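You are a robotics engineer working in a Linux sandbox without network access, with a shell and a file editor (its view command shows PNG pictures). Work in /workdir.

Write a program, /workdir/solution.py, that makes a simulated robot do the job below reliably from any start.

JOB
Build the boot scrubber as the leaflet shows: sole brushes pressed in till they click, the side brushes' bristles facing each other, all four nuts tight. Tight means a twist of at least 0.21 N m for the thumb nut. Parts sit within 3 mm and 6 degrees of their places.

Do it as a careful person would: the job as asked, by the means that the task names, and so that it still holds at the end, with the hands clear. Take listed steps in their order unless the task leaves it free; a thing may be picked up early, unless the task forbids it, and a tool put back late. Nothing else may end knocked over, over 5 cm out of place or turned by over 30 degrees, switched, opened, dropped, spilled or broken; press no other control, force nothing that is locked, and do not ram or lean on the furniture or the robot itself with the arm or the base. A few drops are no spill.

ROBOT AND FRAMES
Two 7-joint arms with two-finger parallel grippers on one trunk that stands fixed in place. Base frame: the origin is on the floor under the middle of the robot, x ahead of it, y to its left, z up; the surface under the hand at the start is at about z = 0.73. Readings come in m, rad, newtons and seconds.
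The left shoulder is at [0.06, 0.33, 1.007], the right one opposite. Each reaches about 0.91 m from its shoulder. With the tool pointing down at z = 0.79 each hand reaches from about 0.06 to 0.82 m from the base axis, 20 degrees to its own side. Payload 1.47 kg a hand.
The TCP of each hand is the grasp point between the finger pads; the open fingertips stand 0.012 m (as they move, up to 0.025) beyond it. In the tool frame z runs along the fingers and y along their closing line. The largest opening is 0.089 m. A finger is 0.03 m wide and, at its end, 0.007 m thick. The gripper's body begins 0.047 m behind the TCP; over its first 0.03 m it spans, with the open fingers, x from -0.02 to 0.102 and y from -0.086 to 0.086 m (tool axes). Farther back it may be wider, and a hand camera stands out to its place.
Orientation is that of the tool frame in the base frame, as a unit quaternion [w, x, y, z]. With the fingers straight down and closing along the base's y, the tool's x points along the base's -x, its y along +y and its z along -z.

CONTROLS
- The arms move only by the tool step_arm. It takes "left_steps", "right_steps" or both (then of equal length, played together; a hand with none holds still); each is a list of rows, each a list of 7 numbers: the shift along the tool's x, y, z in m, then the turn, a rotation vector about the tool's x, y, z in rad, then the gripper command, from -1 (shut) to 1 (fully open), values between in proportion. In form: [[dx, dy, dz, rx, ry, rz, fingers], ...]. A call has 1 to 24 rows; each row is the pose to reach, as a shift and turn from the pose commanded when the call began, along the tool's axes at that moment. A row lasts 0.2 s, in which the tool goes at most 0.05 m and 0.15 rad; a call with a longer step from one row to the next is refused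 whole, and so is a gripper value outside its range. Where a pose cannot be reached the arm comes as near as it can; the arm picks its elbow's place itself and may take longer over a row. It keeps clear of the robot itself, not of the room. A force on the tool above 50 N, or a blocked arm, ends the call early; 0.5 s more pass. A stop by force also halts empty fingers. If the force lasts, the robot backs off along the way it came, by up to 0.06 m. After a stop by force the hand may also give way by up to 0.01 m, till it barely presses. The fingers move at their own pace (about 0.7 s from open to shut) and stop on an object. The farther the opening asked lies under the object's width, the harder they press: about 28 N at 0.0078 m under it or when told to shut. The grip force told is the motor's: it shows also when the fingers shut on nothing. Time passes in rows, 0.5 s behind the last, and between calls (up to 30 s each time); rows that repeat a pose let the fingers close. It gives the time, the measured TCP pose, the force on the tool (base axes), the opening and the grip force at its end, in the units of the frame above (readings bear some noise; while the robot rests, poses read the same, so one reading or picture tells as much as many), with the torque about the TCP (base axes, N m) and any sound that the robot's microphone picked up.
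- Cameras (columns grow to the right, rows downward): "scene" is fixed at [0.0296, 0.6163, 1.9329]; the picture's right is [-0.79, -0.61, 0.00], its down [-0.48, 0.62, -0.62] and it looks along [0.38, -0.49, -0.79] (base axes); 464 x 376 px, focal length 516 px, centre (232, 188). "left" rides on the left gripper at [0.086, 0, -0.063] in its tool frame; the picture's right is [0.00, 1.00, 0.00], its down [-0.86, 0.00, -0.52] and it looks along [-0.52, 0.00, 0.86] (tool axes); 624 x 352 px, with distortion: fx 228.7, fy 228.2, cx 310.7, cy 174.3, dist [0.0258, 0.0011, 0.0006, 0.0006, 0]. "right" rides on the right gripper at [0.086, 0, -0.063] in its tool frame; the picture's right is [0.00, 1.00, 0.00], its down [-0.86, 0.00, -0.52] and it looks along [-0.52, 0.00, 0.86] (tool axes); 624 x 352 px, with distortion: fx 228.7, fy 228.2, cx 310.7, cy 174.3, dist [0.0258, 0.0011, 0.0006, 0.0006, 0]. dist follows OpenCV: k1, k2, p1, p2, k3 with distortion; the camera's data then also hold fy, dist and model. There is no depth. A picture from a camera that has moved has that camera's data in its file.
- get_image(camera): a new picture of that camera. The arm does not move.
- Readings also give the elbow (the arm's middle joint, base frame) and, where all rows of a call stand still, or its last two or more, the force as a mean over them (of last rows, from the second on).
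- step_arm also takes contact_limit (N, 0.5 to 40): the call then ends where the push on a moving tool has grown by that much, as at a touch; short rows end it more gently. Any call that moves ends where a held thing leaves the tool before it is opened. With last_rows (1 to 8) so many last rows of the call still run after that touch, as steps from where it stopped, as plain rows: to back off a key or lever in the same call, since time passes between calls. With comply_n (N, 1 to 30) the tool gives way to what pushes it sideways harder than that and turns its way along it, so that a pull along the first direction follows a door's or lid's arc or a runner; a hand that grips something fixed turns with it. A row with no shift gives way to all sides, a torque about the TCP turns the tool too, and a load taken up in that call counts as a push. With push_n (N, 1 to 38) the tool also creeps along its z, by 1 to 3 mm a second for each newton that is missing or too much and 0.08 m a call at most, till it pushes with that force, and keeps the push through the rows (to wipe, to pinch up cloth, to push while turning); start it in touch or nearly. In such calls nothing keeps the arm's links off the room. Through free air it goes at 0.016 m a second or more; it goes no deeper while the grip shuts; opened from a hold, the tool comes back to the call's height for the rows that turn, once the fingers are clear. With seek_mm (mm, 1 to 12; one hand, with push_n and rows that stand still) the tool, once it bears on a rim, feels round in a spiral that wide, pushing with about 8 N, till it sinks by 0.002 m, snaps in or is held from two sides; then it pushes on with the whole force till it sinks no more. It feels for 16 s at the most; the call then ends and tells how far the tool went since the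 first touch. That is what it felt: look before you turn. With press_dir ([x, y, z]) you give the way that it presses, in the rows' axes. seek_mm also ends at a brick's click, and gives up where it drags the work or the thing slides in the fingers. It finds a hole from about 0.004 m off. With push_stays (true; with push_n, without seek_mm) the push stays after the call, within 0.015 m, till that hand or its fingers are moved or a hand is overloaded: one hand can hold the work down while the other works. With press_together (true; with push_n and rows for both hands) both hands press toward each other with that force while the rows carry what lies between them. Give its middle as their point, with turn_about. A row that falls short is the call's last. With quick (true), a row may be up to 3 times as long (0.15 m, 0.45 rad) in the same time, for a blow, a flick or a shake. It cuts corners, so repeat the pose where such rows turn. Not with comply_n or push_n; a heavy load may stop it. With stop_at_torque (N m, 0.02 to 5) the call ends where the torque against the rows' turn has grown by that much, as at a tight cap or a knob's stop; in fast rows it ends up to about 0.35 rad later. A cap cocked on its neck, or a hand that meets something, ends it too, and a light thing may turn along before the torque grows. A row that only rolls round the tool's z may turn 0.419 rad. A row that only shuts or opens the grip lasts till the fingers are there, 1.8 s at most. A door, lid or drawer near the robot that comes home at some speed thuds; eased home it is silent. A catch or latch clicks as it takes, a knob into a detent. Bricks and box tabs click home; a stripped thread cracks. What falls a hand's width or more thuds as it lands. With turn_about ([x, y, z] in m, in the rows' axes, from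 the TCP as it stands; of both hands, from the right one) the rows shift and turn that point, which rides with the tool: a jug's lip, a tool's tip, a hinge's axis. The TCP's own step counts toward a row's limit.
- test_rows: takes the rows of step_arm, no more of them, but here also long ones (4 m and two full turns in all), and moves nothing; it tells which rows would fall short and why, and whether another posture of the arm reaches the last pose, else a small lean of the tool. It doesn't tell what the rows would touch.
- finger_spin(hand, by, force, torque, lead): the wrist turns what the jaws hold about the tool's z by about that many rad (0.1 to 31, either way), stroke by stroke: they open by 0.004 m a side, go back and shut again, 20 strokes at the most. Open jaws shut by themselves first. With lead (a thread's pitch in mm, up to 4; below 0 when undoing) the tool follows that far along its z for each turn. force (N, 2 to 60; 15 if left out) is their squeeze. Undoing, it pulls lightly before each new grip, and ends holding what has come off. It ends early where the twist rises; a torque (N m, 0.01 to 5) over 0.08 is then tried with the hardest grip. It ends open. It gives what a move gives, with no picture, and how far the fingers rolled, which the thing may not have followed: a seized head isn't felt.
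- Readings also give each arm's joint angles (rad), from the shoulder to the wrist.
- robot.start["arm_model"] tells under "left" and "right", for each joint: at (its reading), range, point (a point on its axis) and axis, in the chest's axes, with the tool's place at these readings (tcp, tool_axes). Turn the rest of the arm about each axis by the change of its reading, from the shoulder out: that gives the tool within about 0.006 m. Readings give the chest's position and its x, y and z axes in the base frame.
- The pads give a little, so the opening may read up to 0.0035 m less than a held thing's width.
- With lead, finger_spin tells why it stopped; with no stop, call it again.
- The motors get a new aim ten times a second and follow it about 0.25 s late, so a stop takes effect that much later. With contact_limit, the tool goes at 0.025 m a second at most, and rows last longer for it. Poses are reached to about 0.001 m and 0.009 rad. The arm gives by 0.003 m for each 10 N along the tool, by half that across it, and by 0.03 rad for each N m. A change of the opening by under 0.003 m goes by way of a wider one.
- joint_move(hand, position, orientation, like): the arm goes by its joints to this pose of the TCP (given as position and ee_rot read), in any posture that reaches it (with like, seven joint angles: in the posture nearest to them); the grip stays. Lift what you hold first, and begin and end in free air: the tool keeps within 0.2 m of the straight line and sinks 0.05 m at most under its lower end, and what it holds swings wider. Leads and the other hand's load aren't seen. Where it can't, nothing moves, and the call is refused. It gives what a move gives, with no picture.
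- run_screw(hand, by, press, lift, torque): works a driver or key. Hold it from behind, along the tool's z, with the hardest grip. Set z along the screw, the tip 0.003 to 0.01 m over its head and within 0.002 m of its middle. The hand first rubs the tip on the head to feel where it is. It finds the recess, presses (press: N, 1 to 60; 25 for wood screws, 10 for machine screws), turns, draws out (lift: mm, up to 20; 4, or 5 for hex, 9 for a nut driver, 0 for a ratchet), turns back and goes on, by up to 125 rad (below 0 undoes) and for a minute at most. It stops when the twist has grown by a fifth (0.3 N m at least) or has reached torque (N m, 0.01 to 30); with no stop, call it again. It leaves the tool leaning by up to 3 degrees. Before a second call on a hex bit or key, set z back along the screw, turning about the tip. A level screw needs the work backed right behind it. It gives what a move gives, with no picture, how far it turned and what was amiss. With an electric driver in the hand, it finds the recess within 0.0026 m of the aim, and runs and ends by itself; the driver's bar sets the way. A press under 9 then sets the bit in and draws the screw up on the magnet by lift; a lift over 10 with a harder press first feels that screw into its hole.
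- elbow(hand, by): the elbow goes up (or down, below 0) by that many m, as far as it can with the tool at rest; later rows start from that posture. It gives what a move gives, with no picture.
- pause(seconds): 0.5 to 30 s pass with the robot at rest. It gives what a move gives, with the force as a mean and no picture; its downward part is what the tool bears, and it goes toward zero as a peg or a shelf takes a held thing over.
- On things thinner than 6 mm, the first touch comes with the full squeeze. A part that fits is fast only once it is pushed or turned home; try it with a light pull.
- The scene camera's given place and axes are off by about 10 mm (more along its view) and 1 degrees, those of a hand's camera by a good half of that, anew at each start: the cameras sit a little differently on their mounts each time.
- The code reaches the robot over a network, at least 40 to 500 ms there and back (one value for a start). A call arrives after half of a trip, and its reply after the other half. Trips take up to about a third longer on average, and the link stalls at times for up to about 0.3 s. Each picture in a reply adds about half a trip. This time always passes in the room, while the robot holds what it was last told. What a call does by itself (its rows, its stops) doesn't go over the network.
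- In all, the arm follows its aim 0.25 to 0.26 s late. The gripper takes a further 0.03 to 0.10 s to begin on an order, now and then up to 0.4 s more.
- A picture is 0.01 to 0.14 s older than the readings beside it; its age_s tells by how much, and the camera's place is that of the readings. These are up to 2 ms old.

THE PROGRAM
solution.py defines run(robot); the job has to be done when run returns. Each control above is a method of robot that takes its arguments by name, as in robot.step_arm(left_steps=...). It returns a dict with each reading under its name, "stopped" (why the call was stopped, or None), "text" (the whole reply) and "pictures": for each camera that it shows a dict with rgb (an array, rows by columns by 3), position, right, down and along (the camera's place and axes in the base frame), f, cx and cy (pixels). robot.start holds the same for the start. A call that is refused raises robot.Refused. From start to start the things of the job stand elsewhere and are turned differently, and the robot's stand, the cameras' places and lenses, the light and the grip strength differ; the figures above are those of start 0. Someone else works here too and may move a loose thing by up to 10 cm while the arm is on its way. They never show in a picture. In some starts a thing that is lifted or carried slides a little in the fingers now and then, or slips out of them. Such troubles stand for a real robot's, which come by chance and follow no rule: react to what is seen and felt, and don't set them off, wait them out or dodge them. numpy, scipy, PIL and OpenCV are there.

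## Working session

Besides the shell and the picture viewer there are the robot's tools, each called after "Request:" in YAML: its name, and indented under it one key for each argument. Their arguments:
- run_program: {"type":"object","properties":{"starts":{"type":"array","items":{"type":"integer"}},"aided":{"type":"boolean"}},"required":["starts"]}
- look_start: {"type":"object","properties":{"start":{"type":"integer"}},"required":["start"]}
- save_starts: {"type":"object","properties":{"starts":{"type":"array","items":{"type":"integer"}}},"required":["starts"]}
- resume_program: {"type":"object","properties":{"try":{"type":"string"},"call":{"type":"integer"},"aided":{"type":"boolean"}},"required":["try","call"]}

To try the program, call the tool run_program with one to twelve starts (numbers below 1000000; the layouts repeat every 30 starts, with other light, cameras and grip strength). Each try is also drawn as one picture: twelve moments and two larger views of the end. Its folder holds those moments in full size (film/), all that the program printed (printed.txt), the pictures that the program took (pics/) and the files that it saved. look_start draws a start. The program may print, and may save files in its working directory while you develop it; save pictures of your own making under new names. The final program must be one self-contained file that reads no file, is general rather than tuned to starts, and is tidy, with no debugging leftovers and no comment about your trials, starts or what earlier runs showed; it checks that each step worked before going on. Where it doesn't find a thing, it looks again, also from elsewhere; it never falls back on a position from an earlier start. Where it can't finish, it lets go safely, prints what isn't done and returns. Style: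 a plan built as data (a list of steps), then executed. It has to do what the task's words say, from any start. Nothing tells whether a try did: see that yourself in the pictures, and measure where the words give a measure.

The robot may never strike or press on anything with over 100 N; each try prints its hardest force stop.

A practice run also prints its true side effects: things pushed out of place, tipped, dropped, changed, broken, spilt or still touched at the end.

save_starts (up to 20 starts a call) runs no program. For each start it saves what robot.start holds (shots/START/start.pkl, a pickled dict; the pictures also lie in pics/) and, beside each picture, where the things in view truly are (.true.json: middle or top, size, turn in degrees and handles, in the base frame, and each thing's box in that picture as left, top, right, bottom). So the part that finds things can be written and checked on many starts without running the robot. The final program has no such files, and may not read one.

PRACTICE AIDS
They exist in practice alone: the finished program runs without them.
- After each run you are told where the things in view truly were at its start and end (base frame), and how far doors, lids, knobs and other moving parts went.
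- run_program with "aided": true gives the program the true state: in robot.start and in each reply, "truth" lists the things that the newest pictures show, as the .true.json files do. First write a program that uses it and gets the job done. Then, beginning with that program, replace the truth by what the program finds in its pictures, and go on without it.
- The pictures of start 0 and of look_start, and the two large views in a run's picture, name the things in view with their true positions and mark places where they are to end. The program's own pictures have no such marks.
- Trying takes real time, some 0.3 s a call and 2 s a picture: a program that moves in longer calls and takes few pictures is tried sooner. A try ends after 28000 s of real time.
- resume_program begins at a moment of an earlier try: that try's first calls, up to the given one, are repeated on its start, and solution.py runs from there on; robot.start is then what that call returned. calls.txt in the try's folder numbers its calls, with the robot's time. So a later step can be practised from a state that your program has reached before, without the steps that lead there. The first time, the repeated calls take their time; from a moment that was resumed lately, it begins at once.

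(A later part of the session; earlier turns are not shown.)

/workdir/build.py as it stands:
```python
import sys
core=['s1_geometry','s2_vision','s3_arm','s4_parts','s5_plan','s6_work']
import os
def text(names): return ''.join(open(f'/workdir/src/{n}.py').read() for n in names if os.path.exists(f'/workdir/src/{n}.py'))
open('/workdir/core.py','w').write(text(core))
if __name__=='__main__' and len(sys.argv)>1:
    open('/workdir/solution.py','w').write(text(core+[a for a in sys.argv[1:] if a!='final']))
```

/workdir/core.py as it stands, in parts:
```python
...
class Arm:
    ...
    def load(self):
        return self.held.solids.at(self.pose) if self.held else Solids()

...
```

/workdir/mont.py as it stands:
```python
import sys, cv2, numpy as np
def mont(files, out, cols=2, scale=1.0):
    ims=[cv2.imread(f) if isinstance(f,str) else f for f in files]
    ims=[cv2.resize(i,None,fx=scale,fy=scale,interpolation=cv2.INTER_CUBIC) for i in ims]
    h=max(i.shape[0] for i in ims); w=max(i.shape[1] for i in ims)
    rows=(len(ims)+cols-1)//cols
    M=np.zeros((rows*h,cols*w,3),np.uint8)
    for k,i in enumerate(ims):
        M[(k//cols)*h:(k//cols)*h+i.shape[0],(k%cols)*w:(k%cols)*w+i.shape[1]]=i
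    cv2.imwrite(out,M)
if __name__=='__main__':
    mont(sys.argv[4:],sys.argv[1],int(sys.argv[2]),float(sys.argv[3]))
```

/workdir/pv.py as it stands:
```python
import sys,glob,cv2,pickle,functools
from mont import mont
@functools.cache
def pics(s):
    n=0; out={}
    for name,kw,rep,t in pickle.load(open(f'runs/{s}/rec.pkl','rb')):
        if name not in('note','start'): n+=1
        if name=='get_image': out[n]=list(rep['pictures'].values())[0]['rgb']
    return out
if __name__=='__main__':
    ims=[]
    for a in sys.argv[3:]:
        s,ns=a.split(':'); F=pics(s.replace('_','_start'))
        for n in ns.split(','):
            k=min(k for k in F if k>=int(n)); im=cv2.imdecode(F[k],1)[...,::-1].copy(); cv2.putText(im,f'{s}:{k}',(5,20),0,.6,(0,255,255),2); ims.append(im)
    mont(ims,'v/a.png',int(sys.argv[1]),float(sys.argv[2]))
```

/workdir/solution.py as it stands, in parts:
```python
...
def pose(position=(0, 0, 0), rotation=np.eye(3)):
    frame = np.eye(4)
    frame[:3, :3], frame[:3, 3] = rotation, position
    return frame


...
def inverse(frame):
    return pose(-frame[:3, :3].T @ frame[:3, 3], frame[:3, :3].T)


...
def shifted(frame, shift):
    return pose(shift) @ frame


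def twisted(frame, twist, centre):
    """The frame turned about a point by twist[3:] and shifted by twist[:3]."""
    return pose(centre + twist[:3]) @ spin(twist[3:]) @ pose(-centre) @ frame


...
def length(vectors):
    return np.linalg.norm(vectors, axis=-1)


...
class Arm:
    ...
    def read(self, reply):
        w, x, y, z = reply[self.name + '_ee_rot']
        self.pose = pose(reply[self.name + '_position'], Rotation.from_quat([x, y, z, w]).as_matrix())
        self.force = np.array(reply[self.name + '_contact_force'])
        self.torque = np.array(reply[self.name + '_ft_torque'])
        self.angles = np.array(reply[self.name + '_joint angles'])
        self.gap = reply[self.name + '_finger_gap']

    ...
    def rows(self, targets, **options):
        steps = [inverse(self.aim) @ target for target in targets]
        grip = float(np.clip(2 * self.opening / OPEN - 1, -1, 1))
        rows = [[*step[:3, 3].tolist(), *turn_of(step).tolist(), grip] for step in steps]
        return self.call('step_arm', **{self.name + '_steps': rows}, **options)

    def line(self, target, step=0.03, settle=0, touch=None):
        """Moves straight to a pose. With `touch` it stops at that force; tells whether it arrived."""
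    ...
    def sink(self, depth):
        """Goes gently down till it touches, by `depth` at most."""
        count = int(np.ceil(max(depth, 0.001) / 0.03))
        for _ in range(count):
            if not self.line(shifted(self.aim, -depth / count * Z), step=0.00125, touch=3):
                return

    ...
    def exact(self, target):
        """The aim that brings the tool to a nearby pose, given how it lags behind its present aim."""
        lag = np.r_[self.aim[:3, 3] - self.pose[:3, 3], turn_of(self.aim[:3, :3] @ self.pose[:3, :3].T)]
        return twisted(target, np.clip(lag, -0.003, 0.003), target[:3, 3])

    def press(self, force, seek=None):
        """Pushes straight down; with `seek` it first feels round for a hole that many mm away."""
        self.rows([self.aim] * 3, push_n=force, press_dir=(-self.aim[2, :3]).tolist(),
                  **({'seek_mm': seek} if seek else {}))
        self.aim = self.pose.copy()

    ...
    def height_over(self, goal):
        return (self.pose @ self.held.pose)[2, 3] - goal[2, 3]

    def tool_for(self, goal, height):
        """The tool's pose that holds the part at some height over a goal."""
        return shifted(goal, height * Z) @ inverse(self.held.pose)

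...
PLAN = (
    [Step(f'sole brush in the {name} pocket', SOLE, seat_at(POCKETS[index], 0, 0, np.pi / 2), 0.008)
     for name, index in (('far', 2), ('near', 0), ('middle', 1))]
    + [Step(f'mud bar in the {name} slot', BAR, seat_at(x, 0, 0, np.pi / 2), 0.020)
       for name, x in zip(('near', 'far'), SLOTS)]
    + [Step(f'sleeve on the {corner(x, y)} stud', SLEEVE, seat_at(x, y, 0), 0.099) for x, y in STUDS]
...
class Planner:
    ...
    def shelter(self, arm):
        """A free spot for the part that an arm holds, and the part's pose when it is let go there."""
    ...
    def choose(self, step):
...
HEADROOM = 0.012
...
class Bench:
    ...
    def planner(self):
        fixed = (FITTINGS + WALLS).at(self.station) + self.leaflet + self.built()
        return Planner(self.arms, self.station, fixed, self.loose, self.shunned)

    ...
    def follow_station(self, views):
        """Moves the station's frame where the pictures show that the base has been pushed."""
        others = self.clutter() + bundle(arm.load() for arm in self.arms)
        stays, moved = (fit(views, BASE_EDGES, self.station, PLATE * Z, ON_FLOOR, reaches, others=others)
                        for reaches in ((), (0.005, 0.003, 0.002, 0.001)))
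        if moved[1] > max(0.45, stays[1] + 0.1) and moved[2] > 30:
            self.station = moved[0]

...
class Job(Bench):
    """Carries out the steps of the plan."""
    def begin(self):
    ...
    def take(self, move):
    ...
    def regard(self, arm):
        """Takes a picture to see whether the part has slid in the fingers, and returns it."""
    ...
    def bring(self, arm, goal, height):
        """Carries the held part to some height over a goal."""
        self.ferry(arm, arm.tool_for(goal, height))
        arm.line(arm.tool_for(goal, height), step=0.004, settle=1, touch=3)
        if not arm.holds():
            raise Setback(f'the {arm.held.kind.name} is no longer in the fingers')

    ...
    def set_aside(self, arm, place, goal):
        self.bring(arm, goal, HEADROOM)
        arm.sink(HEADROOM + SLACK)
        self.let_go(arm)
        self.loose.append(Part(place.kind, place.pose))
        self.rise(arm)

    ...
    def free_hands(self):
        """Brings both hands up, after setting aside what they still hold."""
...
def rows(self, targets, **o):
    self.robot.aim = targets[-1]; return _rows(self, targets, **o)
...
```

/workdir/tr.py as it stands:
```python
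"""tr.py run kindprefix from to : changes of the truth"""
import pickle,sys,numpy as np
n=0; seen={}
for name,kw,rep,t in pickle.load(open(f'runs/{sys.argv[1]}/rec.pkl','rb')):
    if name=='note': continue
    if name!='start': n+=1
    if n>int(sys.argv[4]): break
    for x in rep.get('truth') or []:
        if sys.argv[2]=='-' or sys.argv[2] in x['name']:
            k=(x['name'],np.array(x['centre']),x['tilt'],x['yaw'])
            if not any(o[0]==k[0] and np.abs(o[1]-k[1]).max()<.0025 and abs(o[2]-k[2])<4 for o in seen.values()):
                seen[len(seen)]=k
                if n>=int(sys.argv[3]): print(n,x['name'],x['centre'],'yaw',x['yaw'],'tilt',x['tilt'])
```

```bash
cd /workdir; export OMP_NUM_THREADS=1 OPENBLAS_NUM_THREADS=1; python dump.py 013_start13 288 293; python dump.py 013_start40 413 432; python dump.py 013_start6 452 458;  python dump.py 013_start55 42 47; python pv.py 2 0.9 013_13:290 013_6:456 013_55:44 013_52:400
```

```text
288 joint r 793.3 [ 508.4 -289.3  901.7] F [ 1.1 -0.1  0.3] g57.2  
289 step_ r 795.7 [ 508.6 -289.9  852.7] F [0.2 1.3 0.2] g75.2  
290 pic right
291 step_ r 797.9 [ 507.7 -290.2  816.5] F [0.1 0.2 1. ] g75.2 {'contact_limit': 6} 
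292 step_ r 800.1 [ 509.8 -289.7  798.4] F [ 0.1 -1.5  3. ] g76.0 {'contact_limit': 6} stopped in row 8 (right hand): TOUCH
293 step_ r 801.9 [ 508.5 -289.7  851.9] F [ 0.9 -0.2  0.9] g75.1  
    !take the fingers met something on their way to the side brush 
    >take_stock  
413 step_ l 1274.0 [ 271.4 -331.1  797.5] F [0.1 0.1 0. ] g52.8 {'contact_limit': 6} 
414 step_ l 1276.5 [ 270.6 -356.8  772.3] F [-0.2 -0.8 -0.1] g52.8 {'contact_limit': 6} 
415 step_ l 1277.7 [ 270.6 -356.9  772. ] F [ 1.1  0.7 -0.5] g29.8  
    <take  
    >set_aside  
    >bring  
416 step_ l 1309.9 [ 270.7 -355.7  912. ] F [-1.   0.4  0.6] g28.9  
417 joint_move REFUSED it found no way there; nothing moved
418 joint l 1311.5 [ 271.  -356.6  970.8] F [ 0.  -0.1  0.2] g28.9  
419 joint_move REFUSED it found no way there; nothing moved
420 joint_move REFUSED it found no way there; nothing moved
421 joint l 1312.9 [ 270.9 -356.8  970.6] F [-0.5  0.5  0.2] g28.9  
422 joint_move REFUSED it found no way there; nothing moved
423 joint l 1314.4 [ 298.9 -260.8  970.5] F [-0.6 -0.8  0.2] g28.9  
424 joint_move REFUSED it found no way there; nothing moved
425 joint_move REFUSED it found no way there; nothing moved
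426 joint l 1315.8 [ 299.1 -261.   970.7] F [-0.2 -0.4  0.1] g28.9  
427 joint_move REFUSED it found no way there; nothing moved
428 joint l 1317.3 [ 299.3 -260.9 1070.7] F [0.8 0.6 0.2] g28.9  
429 joint_move REFUSED it found no way there; nothing moved
430 joint l 1320.9 [ 280.9  -68.  1071.4] F [0.5 0.  0.2] g28.9  
431 joint l 1322.4 [281.5 -68.6 910.8] F [ 0.3  0.5 -0.3] g28.9  
432 step_ l 1328.3 [281.2 -68.6 784.1] F [ 0.   0.4 -0.3] g28.9 {'contact_limit': 3} 
    <bring  
452 step_ l 1186.6 [446.  -59.5 860.3] F [ 0.1  0.1 -0.4] g18.4 {'contact_limit': 8} 
453 step_ l 1194.8 [ 388.3 -185.1  916.9] F [ 0.  -0.5 -0.3] g18.4 {'contact_limit': 8} 
454 step_ l 1196.2 [ 382.  -195.9  917.3] F [-0.1 -0.4 -1.2] g18.4 {'contact_limit': 8} 
455 step_ l 1197.6 [ 381.4 -195.2  917.2] F [-0.2 -1.5 -0.8] g18.4 {'contact_limit': 3} 
    <bring  
    >regard  
456 pic left
    !regard the sleeve sits askew in the fingers 
    !insert the sleeve sits askew in the fingers 
    >take_stock  
    >set_aside  
    >bring  
457 step_ l 1212.2 [ 276.8 -119.3  808.1] F [ 0.   1.3 -0.3] g18.4 {'contact_limit': 8} 
458 step_ l 1218.6 [270.8  17.  808.2] F [ 1.5  0.8 -0.3] g18.4 {'contact_limit': 8} 
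42 joint l 95.2 [614.7 256.2 894.1] F [-0.1  0.3 -0.3] g88.8  
43 step_ l 96.8 [616.7 256.7 841.1] F [ 0.  -0.2  0.9] g60.0  
44 pic left
45 step_ l 99.0 [615.5 262.4 804.8] F [0.4 0.  2.2] g60.0 {'contact_limit': 6} 
46 step_ l 100.2 [615.4 262.4 804.8] F [0.3 0.1 1.4] g60.0 {'contact_limit': 6} stopped in row 3 (left hand): TOUCH
47 step_ l 101.6 [614.4 258.3 839.1] F [ 0.4  0.2 -0.1] g60.0  
    !take the fingers met something on their way to the sole brush 
    >take_stock  
```

View /workdir/v/a.png

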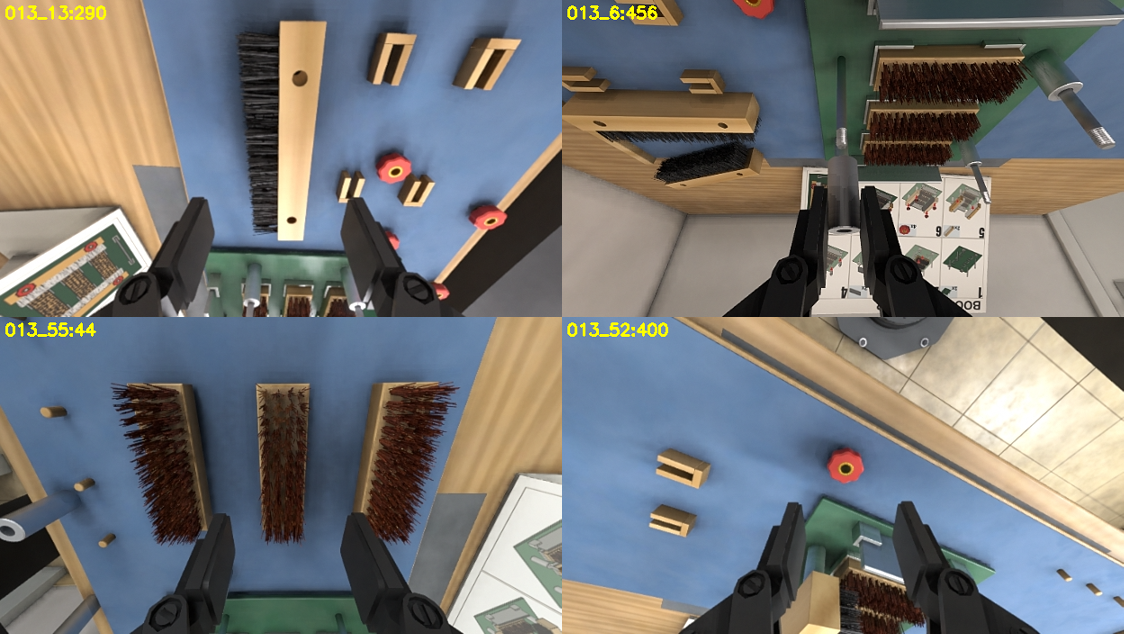

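```bash
cd /workdir; export OMP_NUM_THREADS=1 OPENBLAS_NUM_THREADS=1; python tr.py 013_start13 - 286 300; echo; python tr.py 013_start55 - 42 52; echo; python tr.py 013_start52 - 399 410; echo;  python tr.py 013_start40 - 43 52; python dump.py 013_start40 44 48; cat hd.py; python hd.py 013 | head -60
```

```text
291 side brush [0.57, -0.329, 0.762] yaw 3.0 tilt 0

45 sole brush [0.59, 0.207, 0.762] yaw -92.0 tilt 0

401 thumb nut [0.34, 0.002, 0.75] yaw -93.0 tilt 1
402 thumb nut [0.343, 0.034, 0.75] yaw -99.0 tilt 0

44 sole brush [0.475, 0.35, 0.762] yaw -85.0 tilt 0
44 step_ l 104.1 [379.6 311.9 805. ] F [-0.1 -0.1  0.6] g60.3 {'contact_limit': 6} 
45 step_ l 106.6 [380.6 319.1 771. ] F [0.9 0.4 0. ] g60.3 {'contact_limit': 6} 
46 step_ l 108.0 [380.5 319.1 771.1] F [0.4 0.8 0. ] g0.0  
47 step_ l 109.2 [380.5 319.1 771.1] F [-0.6  0.4  0.2] g60.3  
48 step_ l 111.2 [379.5 307.4 838.6] F [-0.4 -0.6  0.8] g60.3  
    !take the fingers did not close on the sole brush 
    >take_stock  
"""true offset of the held part from where the program believes it is, per carry"""
from rep import *
import sys
for f in sorted(glob.glob(f'runs/{sys.argv[1]}_*')):
    n=0; held=None; out=[]; cur=[]
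    for name,kw,rep,t in pickle.load(open(f+'/rec.pkl','rb')):
        if name=='note':
            H=[(a,unpart(s['held'])) for a,s in zip(('left','right'),kw[2]['arms']) if s['held']]
            if kw[0]=='<take' or not H: 
                if cur and max(length(c[1]) for c in cur)>.0035:
                    keep=[c for c,p in zip(cur,[(0,np.zeros(3))]+cur) if length(c[1]-p[1])>.003]
                    out.append(held[1].kind.name[:4]+' '+' '.join('%d%s t%d g%.0f'%(c[0],(c[1]*1e3).round().astype(int),c[2],c[3]*1e3) for c in keep[:4]))
                cur=[]; held=H[0] if H else None
            continue
        if name!='start': n+=1
        if held and rep.get('truth') and 'left_position' in rep:
            a,p=held; w,x,y,z=rep[a+'_ee_rot']; T=pose(rep[a+'_position'],Rotation.from_quat([x,y,z,w]).as_matrix()); m=carry(T,p.middle)
            c=[t for t in rep['truth'] if t['name']==NAME[p.kind.name] and length(m-t['centre'])<.06]
            if c and rep[a+'_finger_gap']<.06 and ('left_steps' in kw or 'right_steps' in kw) and (kw.get('left_steps') or kw.get('right_steps'))[-1][6]<-.9:
                t=min(c,key=lambda t:length(m-t['centre'])); cur.append((n,(t['centre']-m)@T[:3,:3],t['tilt'],rep[a+'_finger_gap']))
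    print(f[5:],' | '.join(out))
013_start13 sole 47[-2 -1  4] t1 g36 | sole 69[-2  0  6] t1 g36 | mud  134[-1  0  6] t0 g6 | side 238[17  8 26] t0 g0
013_start15 sole 47[-1 -1 14] t0 g36 48[-1  0 17] t6 g36
013_start16 slee 174[  8 -14  23] t0 g0 | thum 382[-13  -8  25] t0 g0
013_start23 sole 91[0 0 4] t6 g36 | side 339[-5 -3 44] t9 g0 | side 371[-1  0  4] t6 g51
013_start32 
013_start34 slee 179[-1  0  5] t0 g20 | side 252[0 1 5] t0 g51
013_start40 thum 314[16 14 12] t0 g0 | thum 380[ 0  0 -3] t0 g27
013_start52 
013_start55 mud  160[-7  1 31] t7 g0 | mud  193[33  5 21] t7 g0
013_start57 
013_start59 sole 92[-1  0  5] t0 g36 | mud  178[ 0  0 12] t1 g6 | slee 429[-1  5 44] t0 g0 | side 609[0 0 4] t2 g51
013_start6 sole 50[-1  0  5] t2 g36 | mud  113[ 0  0 11] t0 g6 | thum 592[-17  -6  12] t0 g0
```

```bash
cd /workdir; export OMP_NUM_THREADS=1 OPENBLAS_NUM_THREADS=1; python - <<'E'
import pickle,glob,collections,re
c=collections.Counter(); ex={}
for f in sorted(glob.glob('runs/0[01]*/rec.pkl')):
    try: log=pickle.load(open(f,'rb'))
    except Exception as e: continue
    for e in log:
        name,kw,rep=e[:3]
        if name=='step_arm' and 'push_n' in kw and 'text' in rep:
            t=' | '.join(l for l in rep['text'].split('\n') if not l.startswith(('clock','left_','right_','chest')) and 'joints allow' not in l)
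            k=(kw['push_n'],kw.get('seek_mm'),re.sub(r'-?[\d.]+','#',t).replace('left','S').replace('right','S')); c[k]+=1; ex[k]=(f[5:17],t)
for k,n in c.most_common(16): print(n,k[:2],ex[k][0],ex[k][1][:420])
E
```

```text
45 (6, 3) 013_start6/r the left tool went since the first touch: [0.0014, 0.0018, -0.0008] | stopped in row 3 (left hand): it sank and bears again, or is held from two sides; the commanded pose is now the measured one
35 (20, 3) 013_start6/r the left tool went since the first touch: [0.0002, 0.0, -0.0015] | heard: snap | stopped in row 3 (left hand): it sank and bears again, or is held from two sides; the commanded pose is now the measured one
34 (6, 3) 013_start6/r the right tool went since the first touch: [0.0013, -0.002, -0.0652]
25 (20, None) 011_start6/r heard: snap
14 (6, 3) 013_start57/ 
13 (20, None) 011_start6/r 
5 (20, 3) 013_start6/r the left tool went since the first touch: [0.0006, 0.0007, -0.002] | stopped in row 3 (left hand): it sank and bears again, or is held from two sides; the commanded pose is now the measured one
4 (28, None) 011_start28/ 
4 (20, 3) 013_start6/r the left tool went since the first touch: [0.0005, 0.0001, -0.0019]
1 (20, 3) 013_start40/ the right tool went since the first touch: [-0.0001, 0.0003, -0.0024] | heard: pop
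```

```bash
cd /workdir; export OMP_NUM_THREADS=1 OPENBLAS_NUM_THREADS=1; python - <<'E'
import pickle,glob,collections,re
c=collections.Counter()
for f in sorted(glob.glob('runs/0[01]*/rec.pkl')):
    try: log=pickle.load(open(f,'rb'))
    except Exception as e: continue
    n=0
    for e in log:
        name,kw,rep=e[:3]
        if name not in('note','start'): n+=1
        for l in rep.get('text','').split('\n'):
            if l.startswith('heard'):
                c[l]+=1
                if l not in('heard: snap',): print(f[5:17],n,name,l,end=' ; ')
print(); print(c)
E
python dump.py 013_start40 118 135 | cut -c1-230
```

```text
009_start13/ 205 step_arm heard: thud ; 011_start15/ 66 joint_move heard: thud ; 011_start15/ 193 step_arm heard: thud ; 011_start16/ 65 step_arm heard: thud ; 011_start16/ 113 step_arm heard: thud ; 011_start16/ 225 step_arm heard: thud ; 011_start16/ 226 step_arm heard: thud ; 011_start23/ 427 step_arm heard: thud, thud ; 011_start6/r 66 joint_move heard: thud ; 011_start6/r 297 joint_move heard: thud, thud, thud ; 012_start0/r 61 step_arm heard: thud ; 012_start0/r 99 step_arm heard: thud ; 012_start0/r 100 joint_move heard: thud ; 012_start0/r 120 step_arm heard: thud ; 013_start15/ 57 step_arm heard: thud, thud ; 013_start40/ 132 step_arm heard: pop ; 013_start55/ 133 step_arm heard: pop ; 
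Counter({'heard: snap': 71, 'heard: thud': 12, 'heard: thud, thud': 2, 'heard: pop': 2, 'heard: thud, thud, thud': 1})
118 step_ r 290.1 [266.2 154.1 840.1] F [-0.1 -0.7 -0.1] g60.2  
119 pic right
120 step_ r 293.1 [265.2 151.5 806.6] F [-0.1 -0.6  0.1] g60.2 {'contact_limit': 6} 
121 step_ r 295.7 [266.1 153.2 769.1] F [-0.4 -0.9 -0.3] g60.2 {'contact_limit': 6} 
122 step_ r 297.4 [266.3 153.4 769.5] F [0.  0.3 0. ] g35.9  
    <take  
    >insert  
    >bring  
123 step_ r 308.3 [419.4 198.1 831.2] F [-0.1 -0.9 -1.2] g35.9 {'contact_limit': 8} 
124 step_ r 316.6 [461.7  64.6 799.3] F [-0.3 -0.8 -0.6] g35.9 {'contact_limit': 8} 
125 step_ r 318.1 [465.5  44.2 799.8] F [ 0.7  0.3 -0.6] g35.9 {'contact_limit': 8} 
126 elbow r 319.1 [465.3  44.5 799.8] F [ 0.   0.5 -1.1] g35.9 {'by': 0.2} right hand out of reach, approached as far as the arm can: row 1
127 step_ r 320.1 [465.3  44.5 799.6] F [-0.4 -0.8 -0.5] g35.9 {'contact_limit': 3} 
    <bring  
    >regard  
128 pic right
    <regard  held [-1.2  0.  27.4] 0.63
129 step_ r 321.4 [465.3  44.5 799.6] F [-2.2  0.2 -0.9] g35.9 {'contact_limit': 3} 
130 step_ r 322.8 [465.   44.7 795.2] F [0.1 0.3 0. ] g35.9 {'contact_limit': 3} 
    >seek_in  
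131 step_ r 326.4 [465.   44.1 779.3] F [ 2.   1.1 -2.2] g35.9 {'contact_limit': 3} heard: snap | stopped in row 15 (right hand): TOUCH
132 step_ r 343.6 [465.1  44.4 777. ] F [0.5 3.3 2.1] g35.9 {'push_n': 20, 'seek_mm': 3} the right tool went since the first touch: [-0.0001, 0.0003, -0.0024] | heard: pop
    <seek_in  
133 step_ r 345.1 [465.   44.4 776.9] F [0.4 0.5 1.1] g42.0  
    <insert  
134 step_ r 347.4 [466.5  40.9 902.7] F [0.9 0.2 0.5] g42.0  
135 pic right
    >on_seat  
    <on_seat -0.00012260466146962745 
    <carry_out  
    >carry_out  
    >take  
```

```bash
cd /workdir; export OMP_NUM_THREADS=1 OPENBLAS_NUM_THREADS=1; ls runs/013_start40; python dump.py 013_start55 128 135 | cut -c1-230; python - <<'E'
import pickle,glob,collections,re,numpy as np
for f in sorted(glob.glob('runs/013*/rec.pkl')):
    log=pickle.load(open(f,'rb')); n=0; out=[]; on=False; zs={}
    for e in log:
        name,kw,rep=e[:3]
        if name not in('note','start'): n+=1
        if name=='note':
            if kw[0]=='>seek_in': on=any(a['held'] and a['held'][1]=='sole brush' for a in kw[2]['arms']); out.append('|') if on else 0
            if kw[0][1:]=='seek_in' and kw[0][0]!='>': on=False
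            continue
        for t in rep.get('truth') or []:
            if t['name']=='sole brush': zs[round(t['centre'][0],2),round(t['centre'][1],2)]=(t['centre'][2],t['tilt'],t.get('size'))
        if on and 'text' in rep:
            a='left' if 'left_steps' in kw else 'right'
            h=[l[7:] for l in rep['text'].split('\n') if l.startswith('heard')]
            out.append('%s%.1f/%.0fN%s'%('P' if 'push_n' in kw else 's',rep[a+'_position'][2]*1e3,rep[a+'_contact_force'][2],h or ''))
    print(f[9:17],' '.join(out))
E
```

```text
calls.txt
film
film.png
pics
printed.txt
rec.pkl
solution.py
128 step_ l 326.7 [616.4  -6.1 799.4] F [ 0.7  0.8 -1.3] g36.0 {'contact_limit': 3} 
129 step_ l 328.1 [614.6  -6.1 795.5] F [ 0.2  0.2 -1. ] g36.0 {'contact_limit': 3} 
    >seek_in  
130 step_ l 331.8 [614.9  -6.6 780.1] F [ 2.2 -1.7 -2.2] g36.0 {'contact_limit': 3} heard: snap | stopped in row 15 (left hand): TOUCH
131 step_ l 349.0 [614.9  -6.  777.6] F [5.7 0.4 1.7] g36.0 {'push_n': 20, 'seek_mm': 3} the left tool went since the first touch: [0.0001, 0.0006, -0.0026]
    <seek_in  
132 step_ l 350.4 [615.   -6.  777.6] F [-0.5 -0.4 -0.3] g42.0  
    <insert  
133 step_ l 352.7 [612.3  -9.4 902.7] F [0.1 0.2 0. ] g42.0  heard: pop
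134 pic left
    >on_seat  
    <on_seat 0.0013750054571624037 
    <carry_out  
    >carry_out  
    >take  
135 joint l 355.4 [ 299.9  359.9 1219.6] F [ 1.  -0.6  0.2] g42.0  
start13/ | s785.6/0N P783.8/-1N['snap'] | s785.0/-2N['snap'] P783.1/8N | s786.3/-1N P781.3/0N['snap']
start15/ | s786.1/0N P779.8/1N['snap'] | s784.7/-0N P780.1/1N['snap']
start16/ | s788.7/-1N P782.3/-2N['snap'] | s786.3/-1N P780.0/0N['snap'] | s786.1/-0N P780.3/-1N['snap']
start23/ | s781.0/-1N['snap'] P778.9/0N | s784.5/-0N P778.4/-0N['snap'] | s779.8/1N P777.6/-1N['snap']
start32/ | s783.0/-2N P779.9/0N['snap'] | s781.0/-2N['snap'] P780.4/-0N | s787.6/0N P781.0/0N['snap']
start34/ | s788.2/0N P781.3/1N['snap'] | s781.1/-2N['snap'] P778.7/8N | s782.0/-1N P780.9/-1N['snap']
start40/ | s785.3/-3N P782.3/1N['snap'] | s785.9/1N P780.1/-1N['snap'] | s779.3/-2N['snap'] P777.0/2N['pop']
start52/ | s786.5/-1N P780.7/-0N['snap'] | s786.8/1N P780.1/0N['snap'] | s786.8/0N P780.5/-0N['snap']
start55/ | s783.0/-1N P780.3/0N['snap'] | s786.2/0N P780.3/1N['snap'] | s780.1/-2N['snap'] P777.6/2N
start57/ | s788.2/-1N P781.9/-0N['snap'] | s780.7/-2N['snap'] P779.1/1N | s786.3/0N P780.3/1N['snap']
start59/ | s786.8/1N P780.4/1N['snap'] | s787.4/-1N P781.6/1N['snap'] | s792.5/-0N P784.5/0N['snap']
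start6/r | s789.8/-0N P784.0/-0N['snap'] | s780.8/-2N['snap'] P779.0/8N | s781.6/-1N['snap'] P779.6/-0N
```

```bash
cd /workdir; export OMP_NUM_THREADS=1 OPENBLAS_NUM_THREADS=1; python - <<'E'
import pickle,glob,collections,re,numpy as np
for s,a,b,x in ((40,129,137,.465),(55,128,137,.615),(23,0,0,0),(34,0,0,0)):
    log=pickle.load(open(f'runs/013_start{s}/rec.pkl','rb')); n=0; last=None
    for e in log:
        name,kw,rep=e[:3]
        if name not in('note','start'): n+=1
        T=[t for t in rep.get('truth') or [] if t['name']=='sole brush']
        if len(T)==3: last=T
        if a<=n<=b and name!='note':
            print(s,n,[(t['centre'],t['tilt'],t['yaw']) for t in T if abs(t['centre'][0]-x)<.02],rep.get('right_ft_torque' if s==40 else 'left_ft_torque'))
    print('END',[(t['centre'],t['tilt']) for t in last]); 
print(last[0])
E
cat runs/013_start55/printed.txt | tail -30; python pv.py 2 0.9 013_55:134 013_40:135
```

```text
40 129 [([0.465, 0.046, 0.793], 0, -90.0)] [-0.02, 0.01, 0.01]
40 130 [([0.465, 0.046, 0.788], 0, -90.0)] [-0.03, 0.03, 0.0]
40 131 [([0.465, 0.045, 0.772], 0, -90.0)] [0.03, 0.12, 0.01]
40 132 [([0.465, 0.045, 0.772], 0, -90.0)] [0.11, -0.05, 0.3]
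40 133 [([0.465, 0.045, 0.772], 0, -90.0)] [0.01, 0.01, -0.02]
40 134 [([0.465, 0.045, 0.772], 0, -90.0)] [-0.01, 0.0, -0.03]
40 135 [([0.465, 0.045, 0.772], 0, -90.0)] None
40 136 [([0.465, 0.045, 0.772], 0, -90.0)] [0.02, -0.01, 0.04]
40 137 [([0.465, 0.045, 0.772], 0, -90.0)] [-0.04, 0.01, 0.01]
END [([0.527, 0.045, 0.772], 0), ([0.465, 0.045, 0.772], 0), ([0.403, 0.045, 0.772], 0)]
55 128 [([0.616, -0.004, 0.791], 0, 90.0)] [0.02, -0.05, -0.01]
55 129 [([0.614, -0.004, 0.787], 0, 90.0)] [0.02, 0.04, 0.0]
55 130 [([0.615, -0.005, 0.772], 0, 90.0)] [0.01, -0.03, -0.01]
55 131 [([0.615, -0.005, 0.772], 0, 90.0)] [-0.19, -0.38, 0.41]
55 132 [([0.615, -0.005, 0.772], 0, 90.0)] [0.02, 0.03, 0.0]
55 133 [([0.615, -0.005, 0.773], 0, 90.0)] [0.03, -0.04, 0.03]
55 134 [([0.615, -0.005, 0.773], 0, 90.0)] None
55 135 [([0.615, -0.005, 0.773], 0, 90.0)] [-0.01, 0.0, -0.01]
55 136 [([0.615, -0.005, 0.773], 0, 90.0)] [0.0, -0.01, -0.02]
55 137 [([0.615, -0.005, 0.773], 0, 90.0)] [0.0, 0.0, 0.0]
END [([0.553, -0.005, 0.772], 0), ([0.615, -0.005, 0.773], 0), ([0.677, -0.005, 0.772], 0)]
23 0 [] [0.01, 0.0, 0.02]
END [([0.453, -0.005, 0.772], 0), ([0.577, -0.005, 0.772], 0), ([0.515, -0.005, 0.772], 0)]
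34 0 [] [-0.02, 0.02, 0.0]
END [([0.403, -0.055, 0.772], 0), ([0.527, -0.055, 0.772], 0), ([0.465, -0.055, 0.772], 0)]
{'name': 'sole brush', 'centre': [0.403, -0.055, 0.772], 'size': [0.12, 0.036, 0.04], 'yaw': 90.0, 'tilt': 0, 'foot_top_z': [0.752, 0.792]}
Setback with the sole brush in the far pocket: the fingers met something on their way to the sole brush.
Setback with the mud bar in the far slot: the part slipped from the right hand.
Setback with the mud bar in the far slot: the part slipped from the right hand.
Setback with the mud bar in the far slot: the fingers did not close on the mud bar.
Setback with the mud bar in the far slot: the mud bar is not where it was seen.
Setback with the mud bar in the far slot: the mud bar is not where it was seen.
Setback with the mud bar in the far slot: the mud bar is not where it was seen.
Stopped: the mud bar in the far slot failed again and again.
Not done: mud bar in the far slot; sleeve on the far left stud; sleeve on the near left stud; sleeve on the far right stud; sleeve on the near right stud; left side brush on its studs; right side brush on its studs; thumb nut tight on the far left stud; thumb nut tight on the near left stud; thumb nut tight on the far right stud; thumb nut tight on the near right stud.
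clock 1049.1 wall 2127
```

View /workdir/v/a.png

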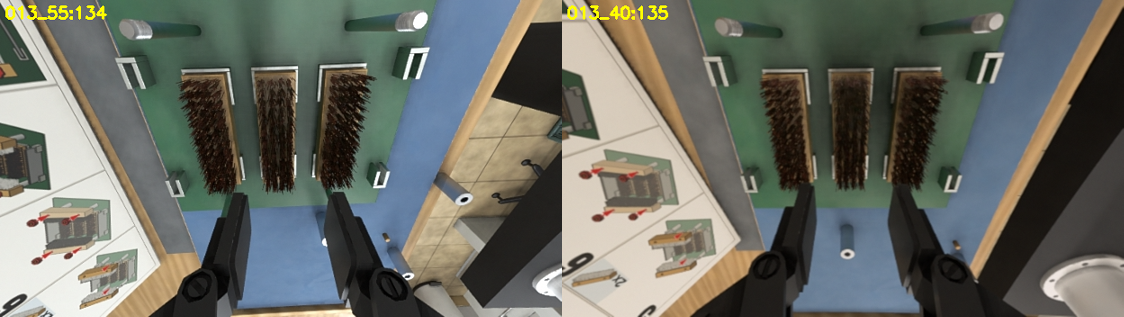

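```bash
cd /workdir; export OMP_NUM_THREADS=1 OPENBLAS_NUM_THREADS=1; cp -r src src_v3; cat > src/dev_exp.py <<'E'


def stir(arm, radius, push, **o):
    aim, T = arm.aim, []
    for k in range(24):
        r = radius * min((k + 1) / 16, (23 - k) / 2, 1); a = k * 2 * np.pi / 8
        T.append(twisted(aim, np.array([r * np.cos(a), r * np.sin(a), 0, 0, 0, 4 * r * np.sin(a * 0.6)]), aim[:3, 3]))
    arm.rows(T, push_n=push, press_dir=(-aim[2, :3]).tolist(), **o)
    arm.aim = arm.pose.copy()


def trial(job, arm, step, goal, method, off):
    above = step.rise + HEADROOM; t0 = job.robot.clock; out = []; fmax = 0; tmax = 0
    g = twisted(goal, off, goal[:3, 3])
    arm.line(arm.exact(arm.tool_for(g, above)), step=0.004, settle=1)
    arm.line(arm.exact(arm.tool_for(g, above - 0.005)), step=0.0015, touch=3)
    ok = False
    for k in range(6):
        arm.sink(arm.height_over(goal) + 0.001)
        out.append('s%.1f' % (arm.height_over(goal) * 1e3))
        if arm.height_over(goal) < 0.003:
            ok = True; break
        if method == 0: arm.press(3, seek=3)
        elif method == 1: stir(arm, 0.0016, 3)
        elif method == 2: stir(arm, 0.0016, 3, comply_n=3)
        out.append('m%.1f(%.0fN %.2f)' % (arm.height_over(goal) * 1e3, length(arm.force[:2]), length(arm.torque)))
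    T = [t for t in job.robot.log[-1][2].get('truth') or [] if t['name'].startswith(step.kind.name[:3]) and length(t['centre'] - goal[:3, 3]) < 0.12]
    print(step.kind.name[:4], 'M%d' % method, 'OK ' if ok else 'BAD', '%.0fs' % (job.robot.clock - t0), ' '.join(out), 'tilt', [t['tilt'] for t in T])
    arm.line(shifted(arm.aim, (above - arm.height_over(goal)) * Z), step=0.003, settle=1)


def _run(robot):
    job = Job(robot); job.begin(); rng = np.random.default_rng(int(job.station[0, 3] * 1e5))
    for step in (PLAN[3 + int(rng.integers(2))], PLAN[9 + int(rng.integers(2))]):
        try:
            for _ in range(3):
                move = job.planner().choose(step); job.take(move); arm = move.arm
                if move.is_final: break
                job.set_aside(arm, move.place, move.goal)
            goal = inverse(job.station) @ move.goal
            job.bring(arm, job.station @ goal, step.rise + HEADROOM)
            for k in range(9):
                job.follow_station([job.regard(arm)])
                if k % 3 == 0: off = rng.normal(0, 1, 6) * [0.0006, 0.0006, 0, 0, 0, 0.003]
                trial(job, arm, step, job.station @ goal, (k + k // 3) % 3, off)
            job.set_aside(arm, *job.planner().shelter(arm))
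        except Setback as e:
            print('setback', e); job.free_hands()
E
python build.py dev_rec dev_exp; python -c "import ast;ast.parse(open('solution.py').read())"
```

```text
(no output)
```

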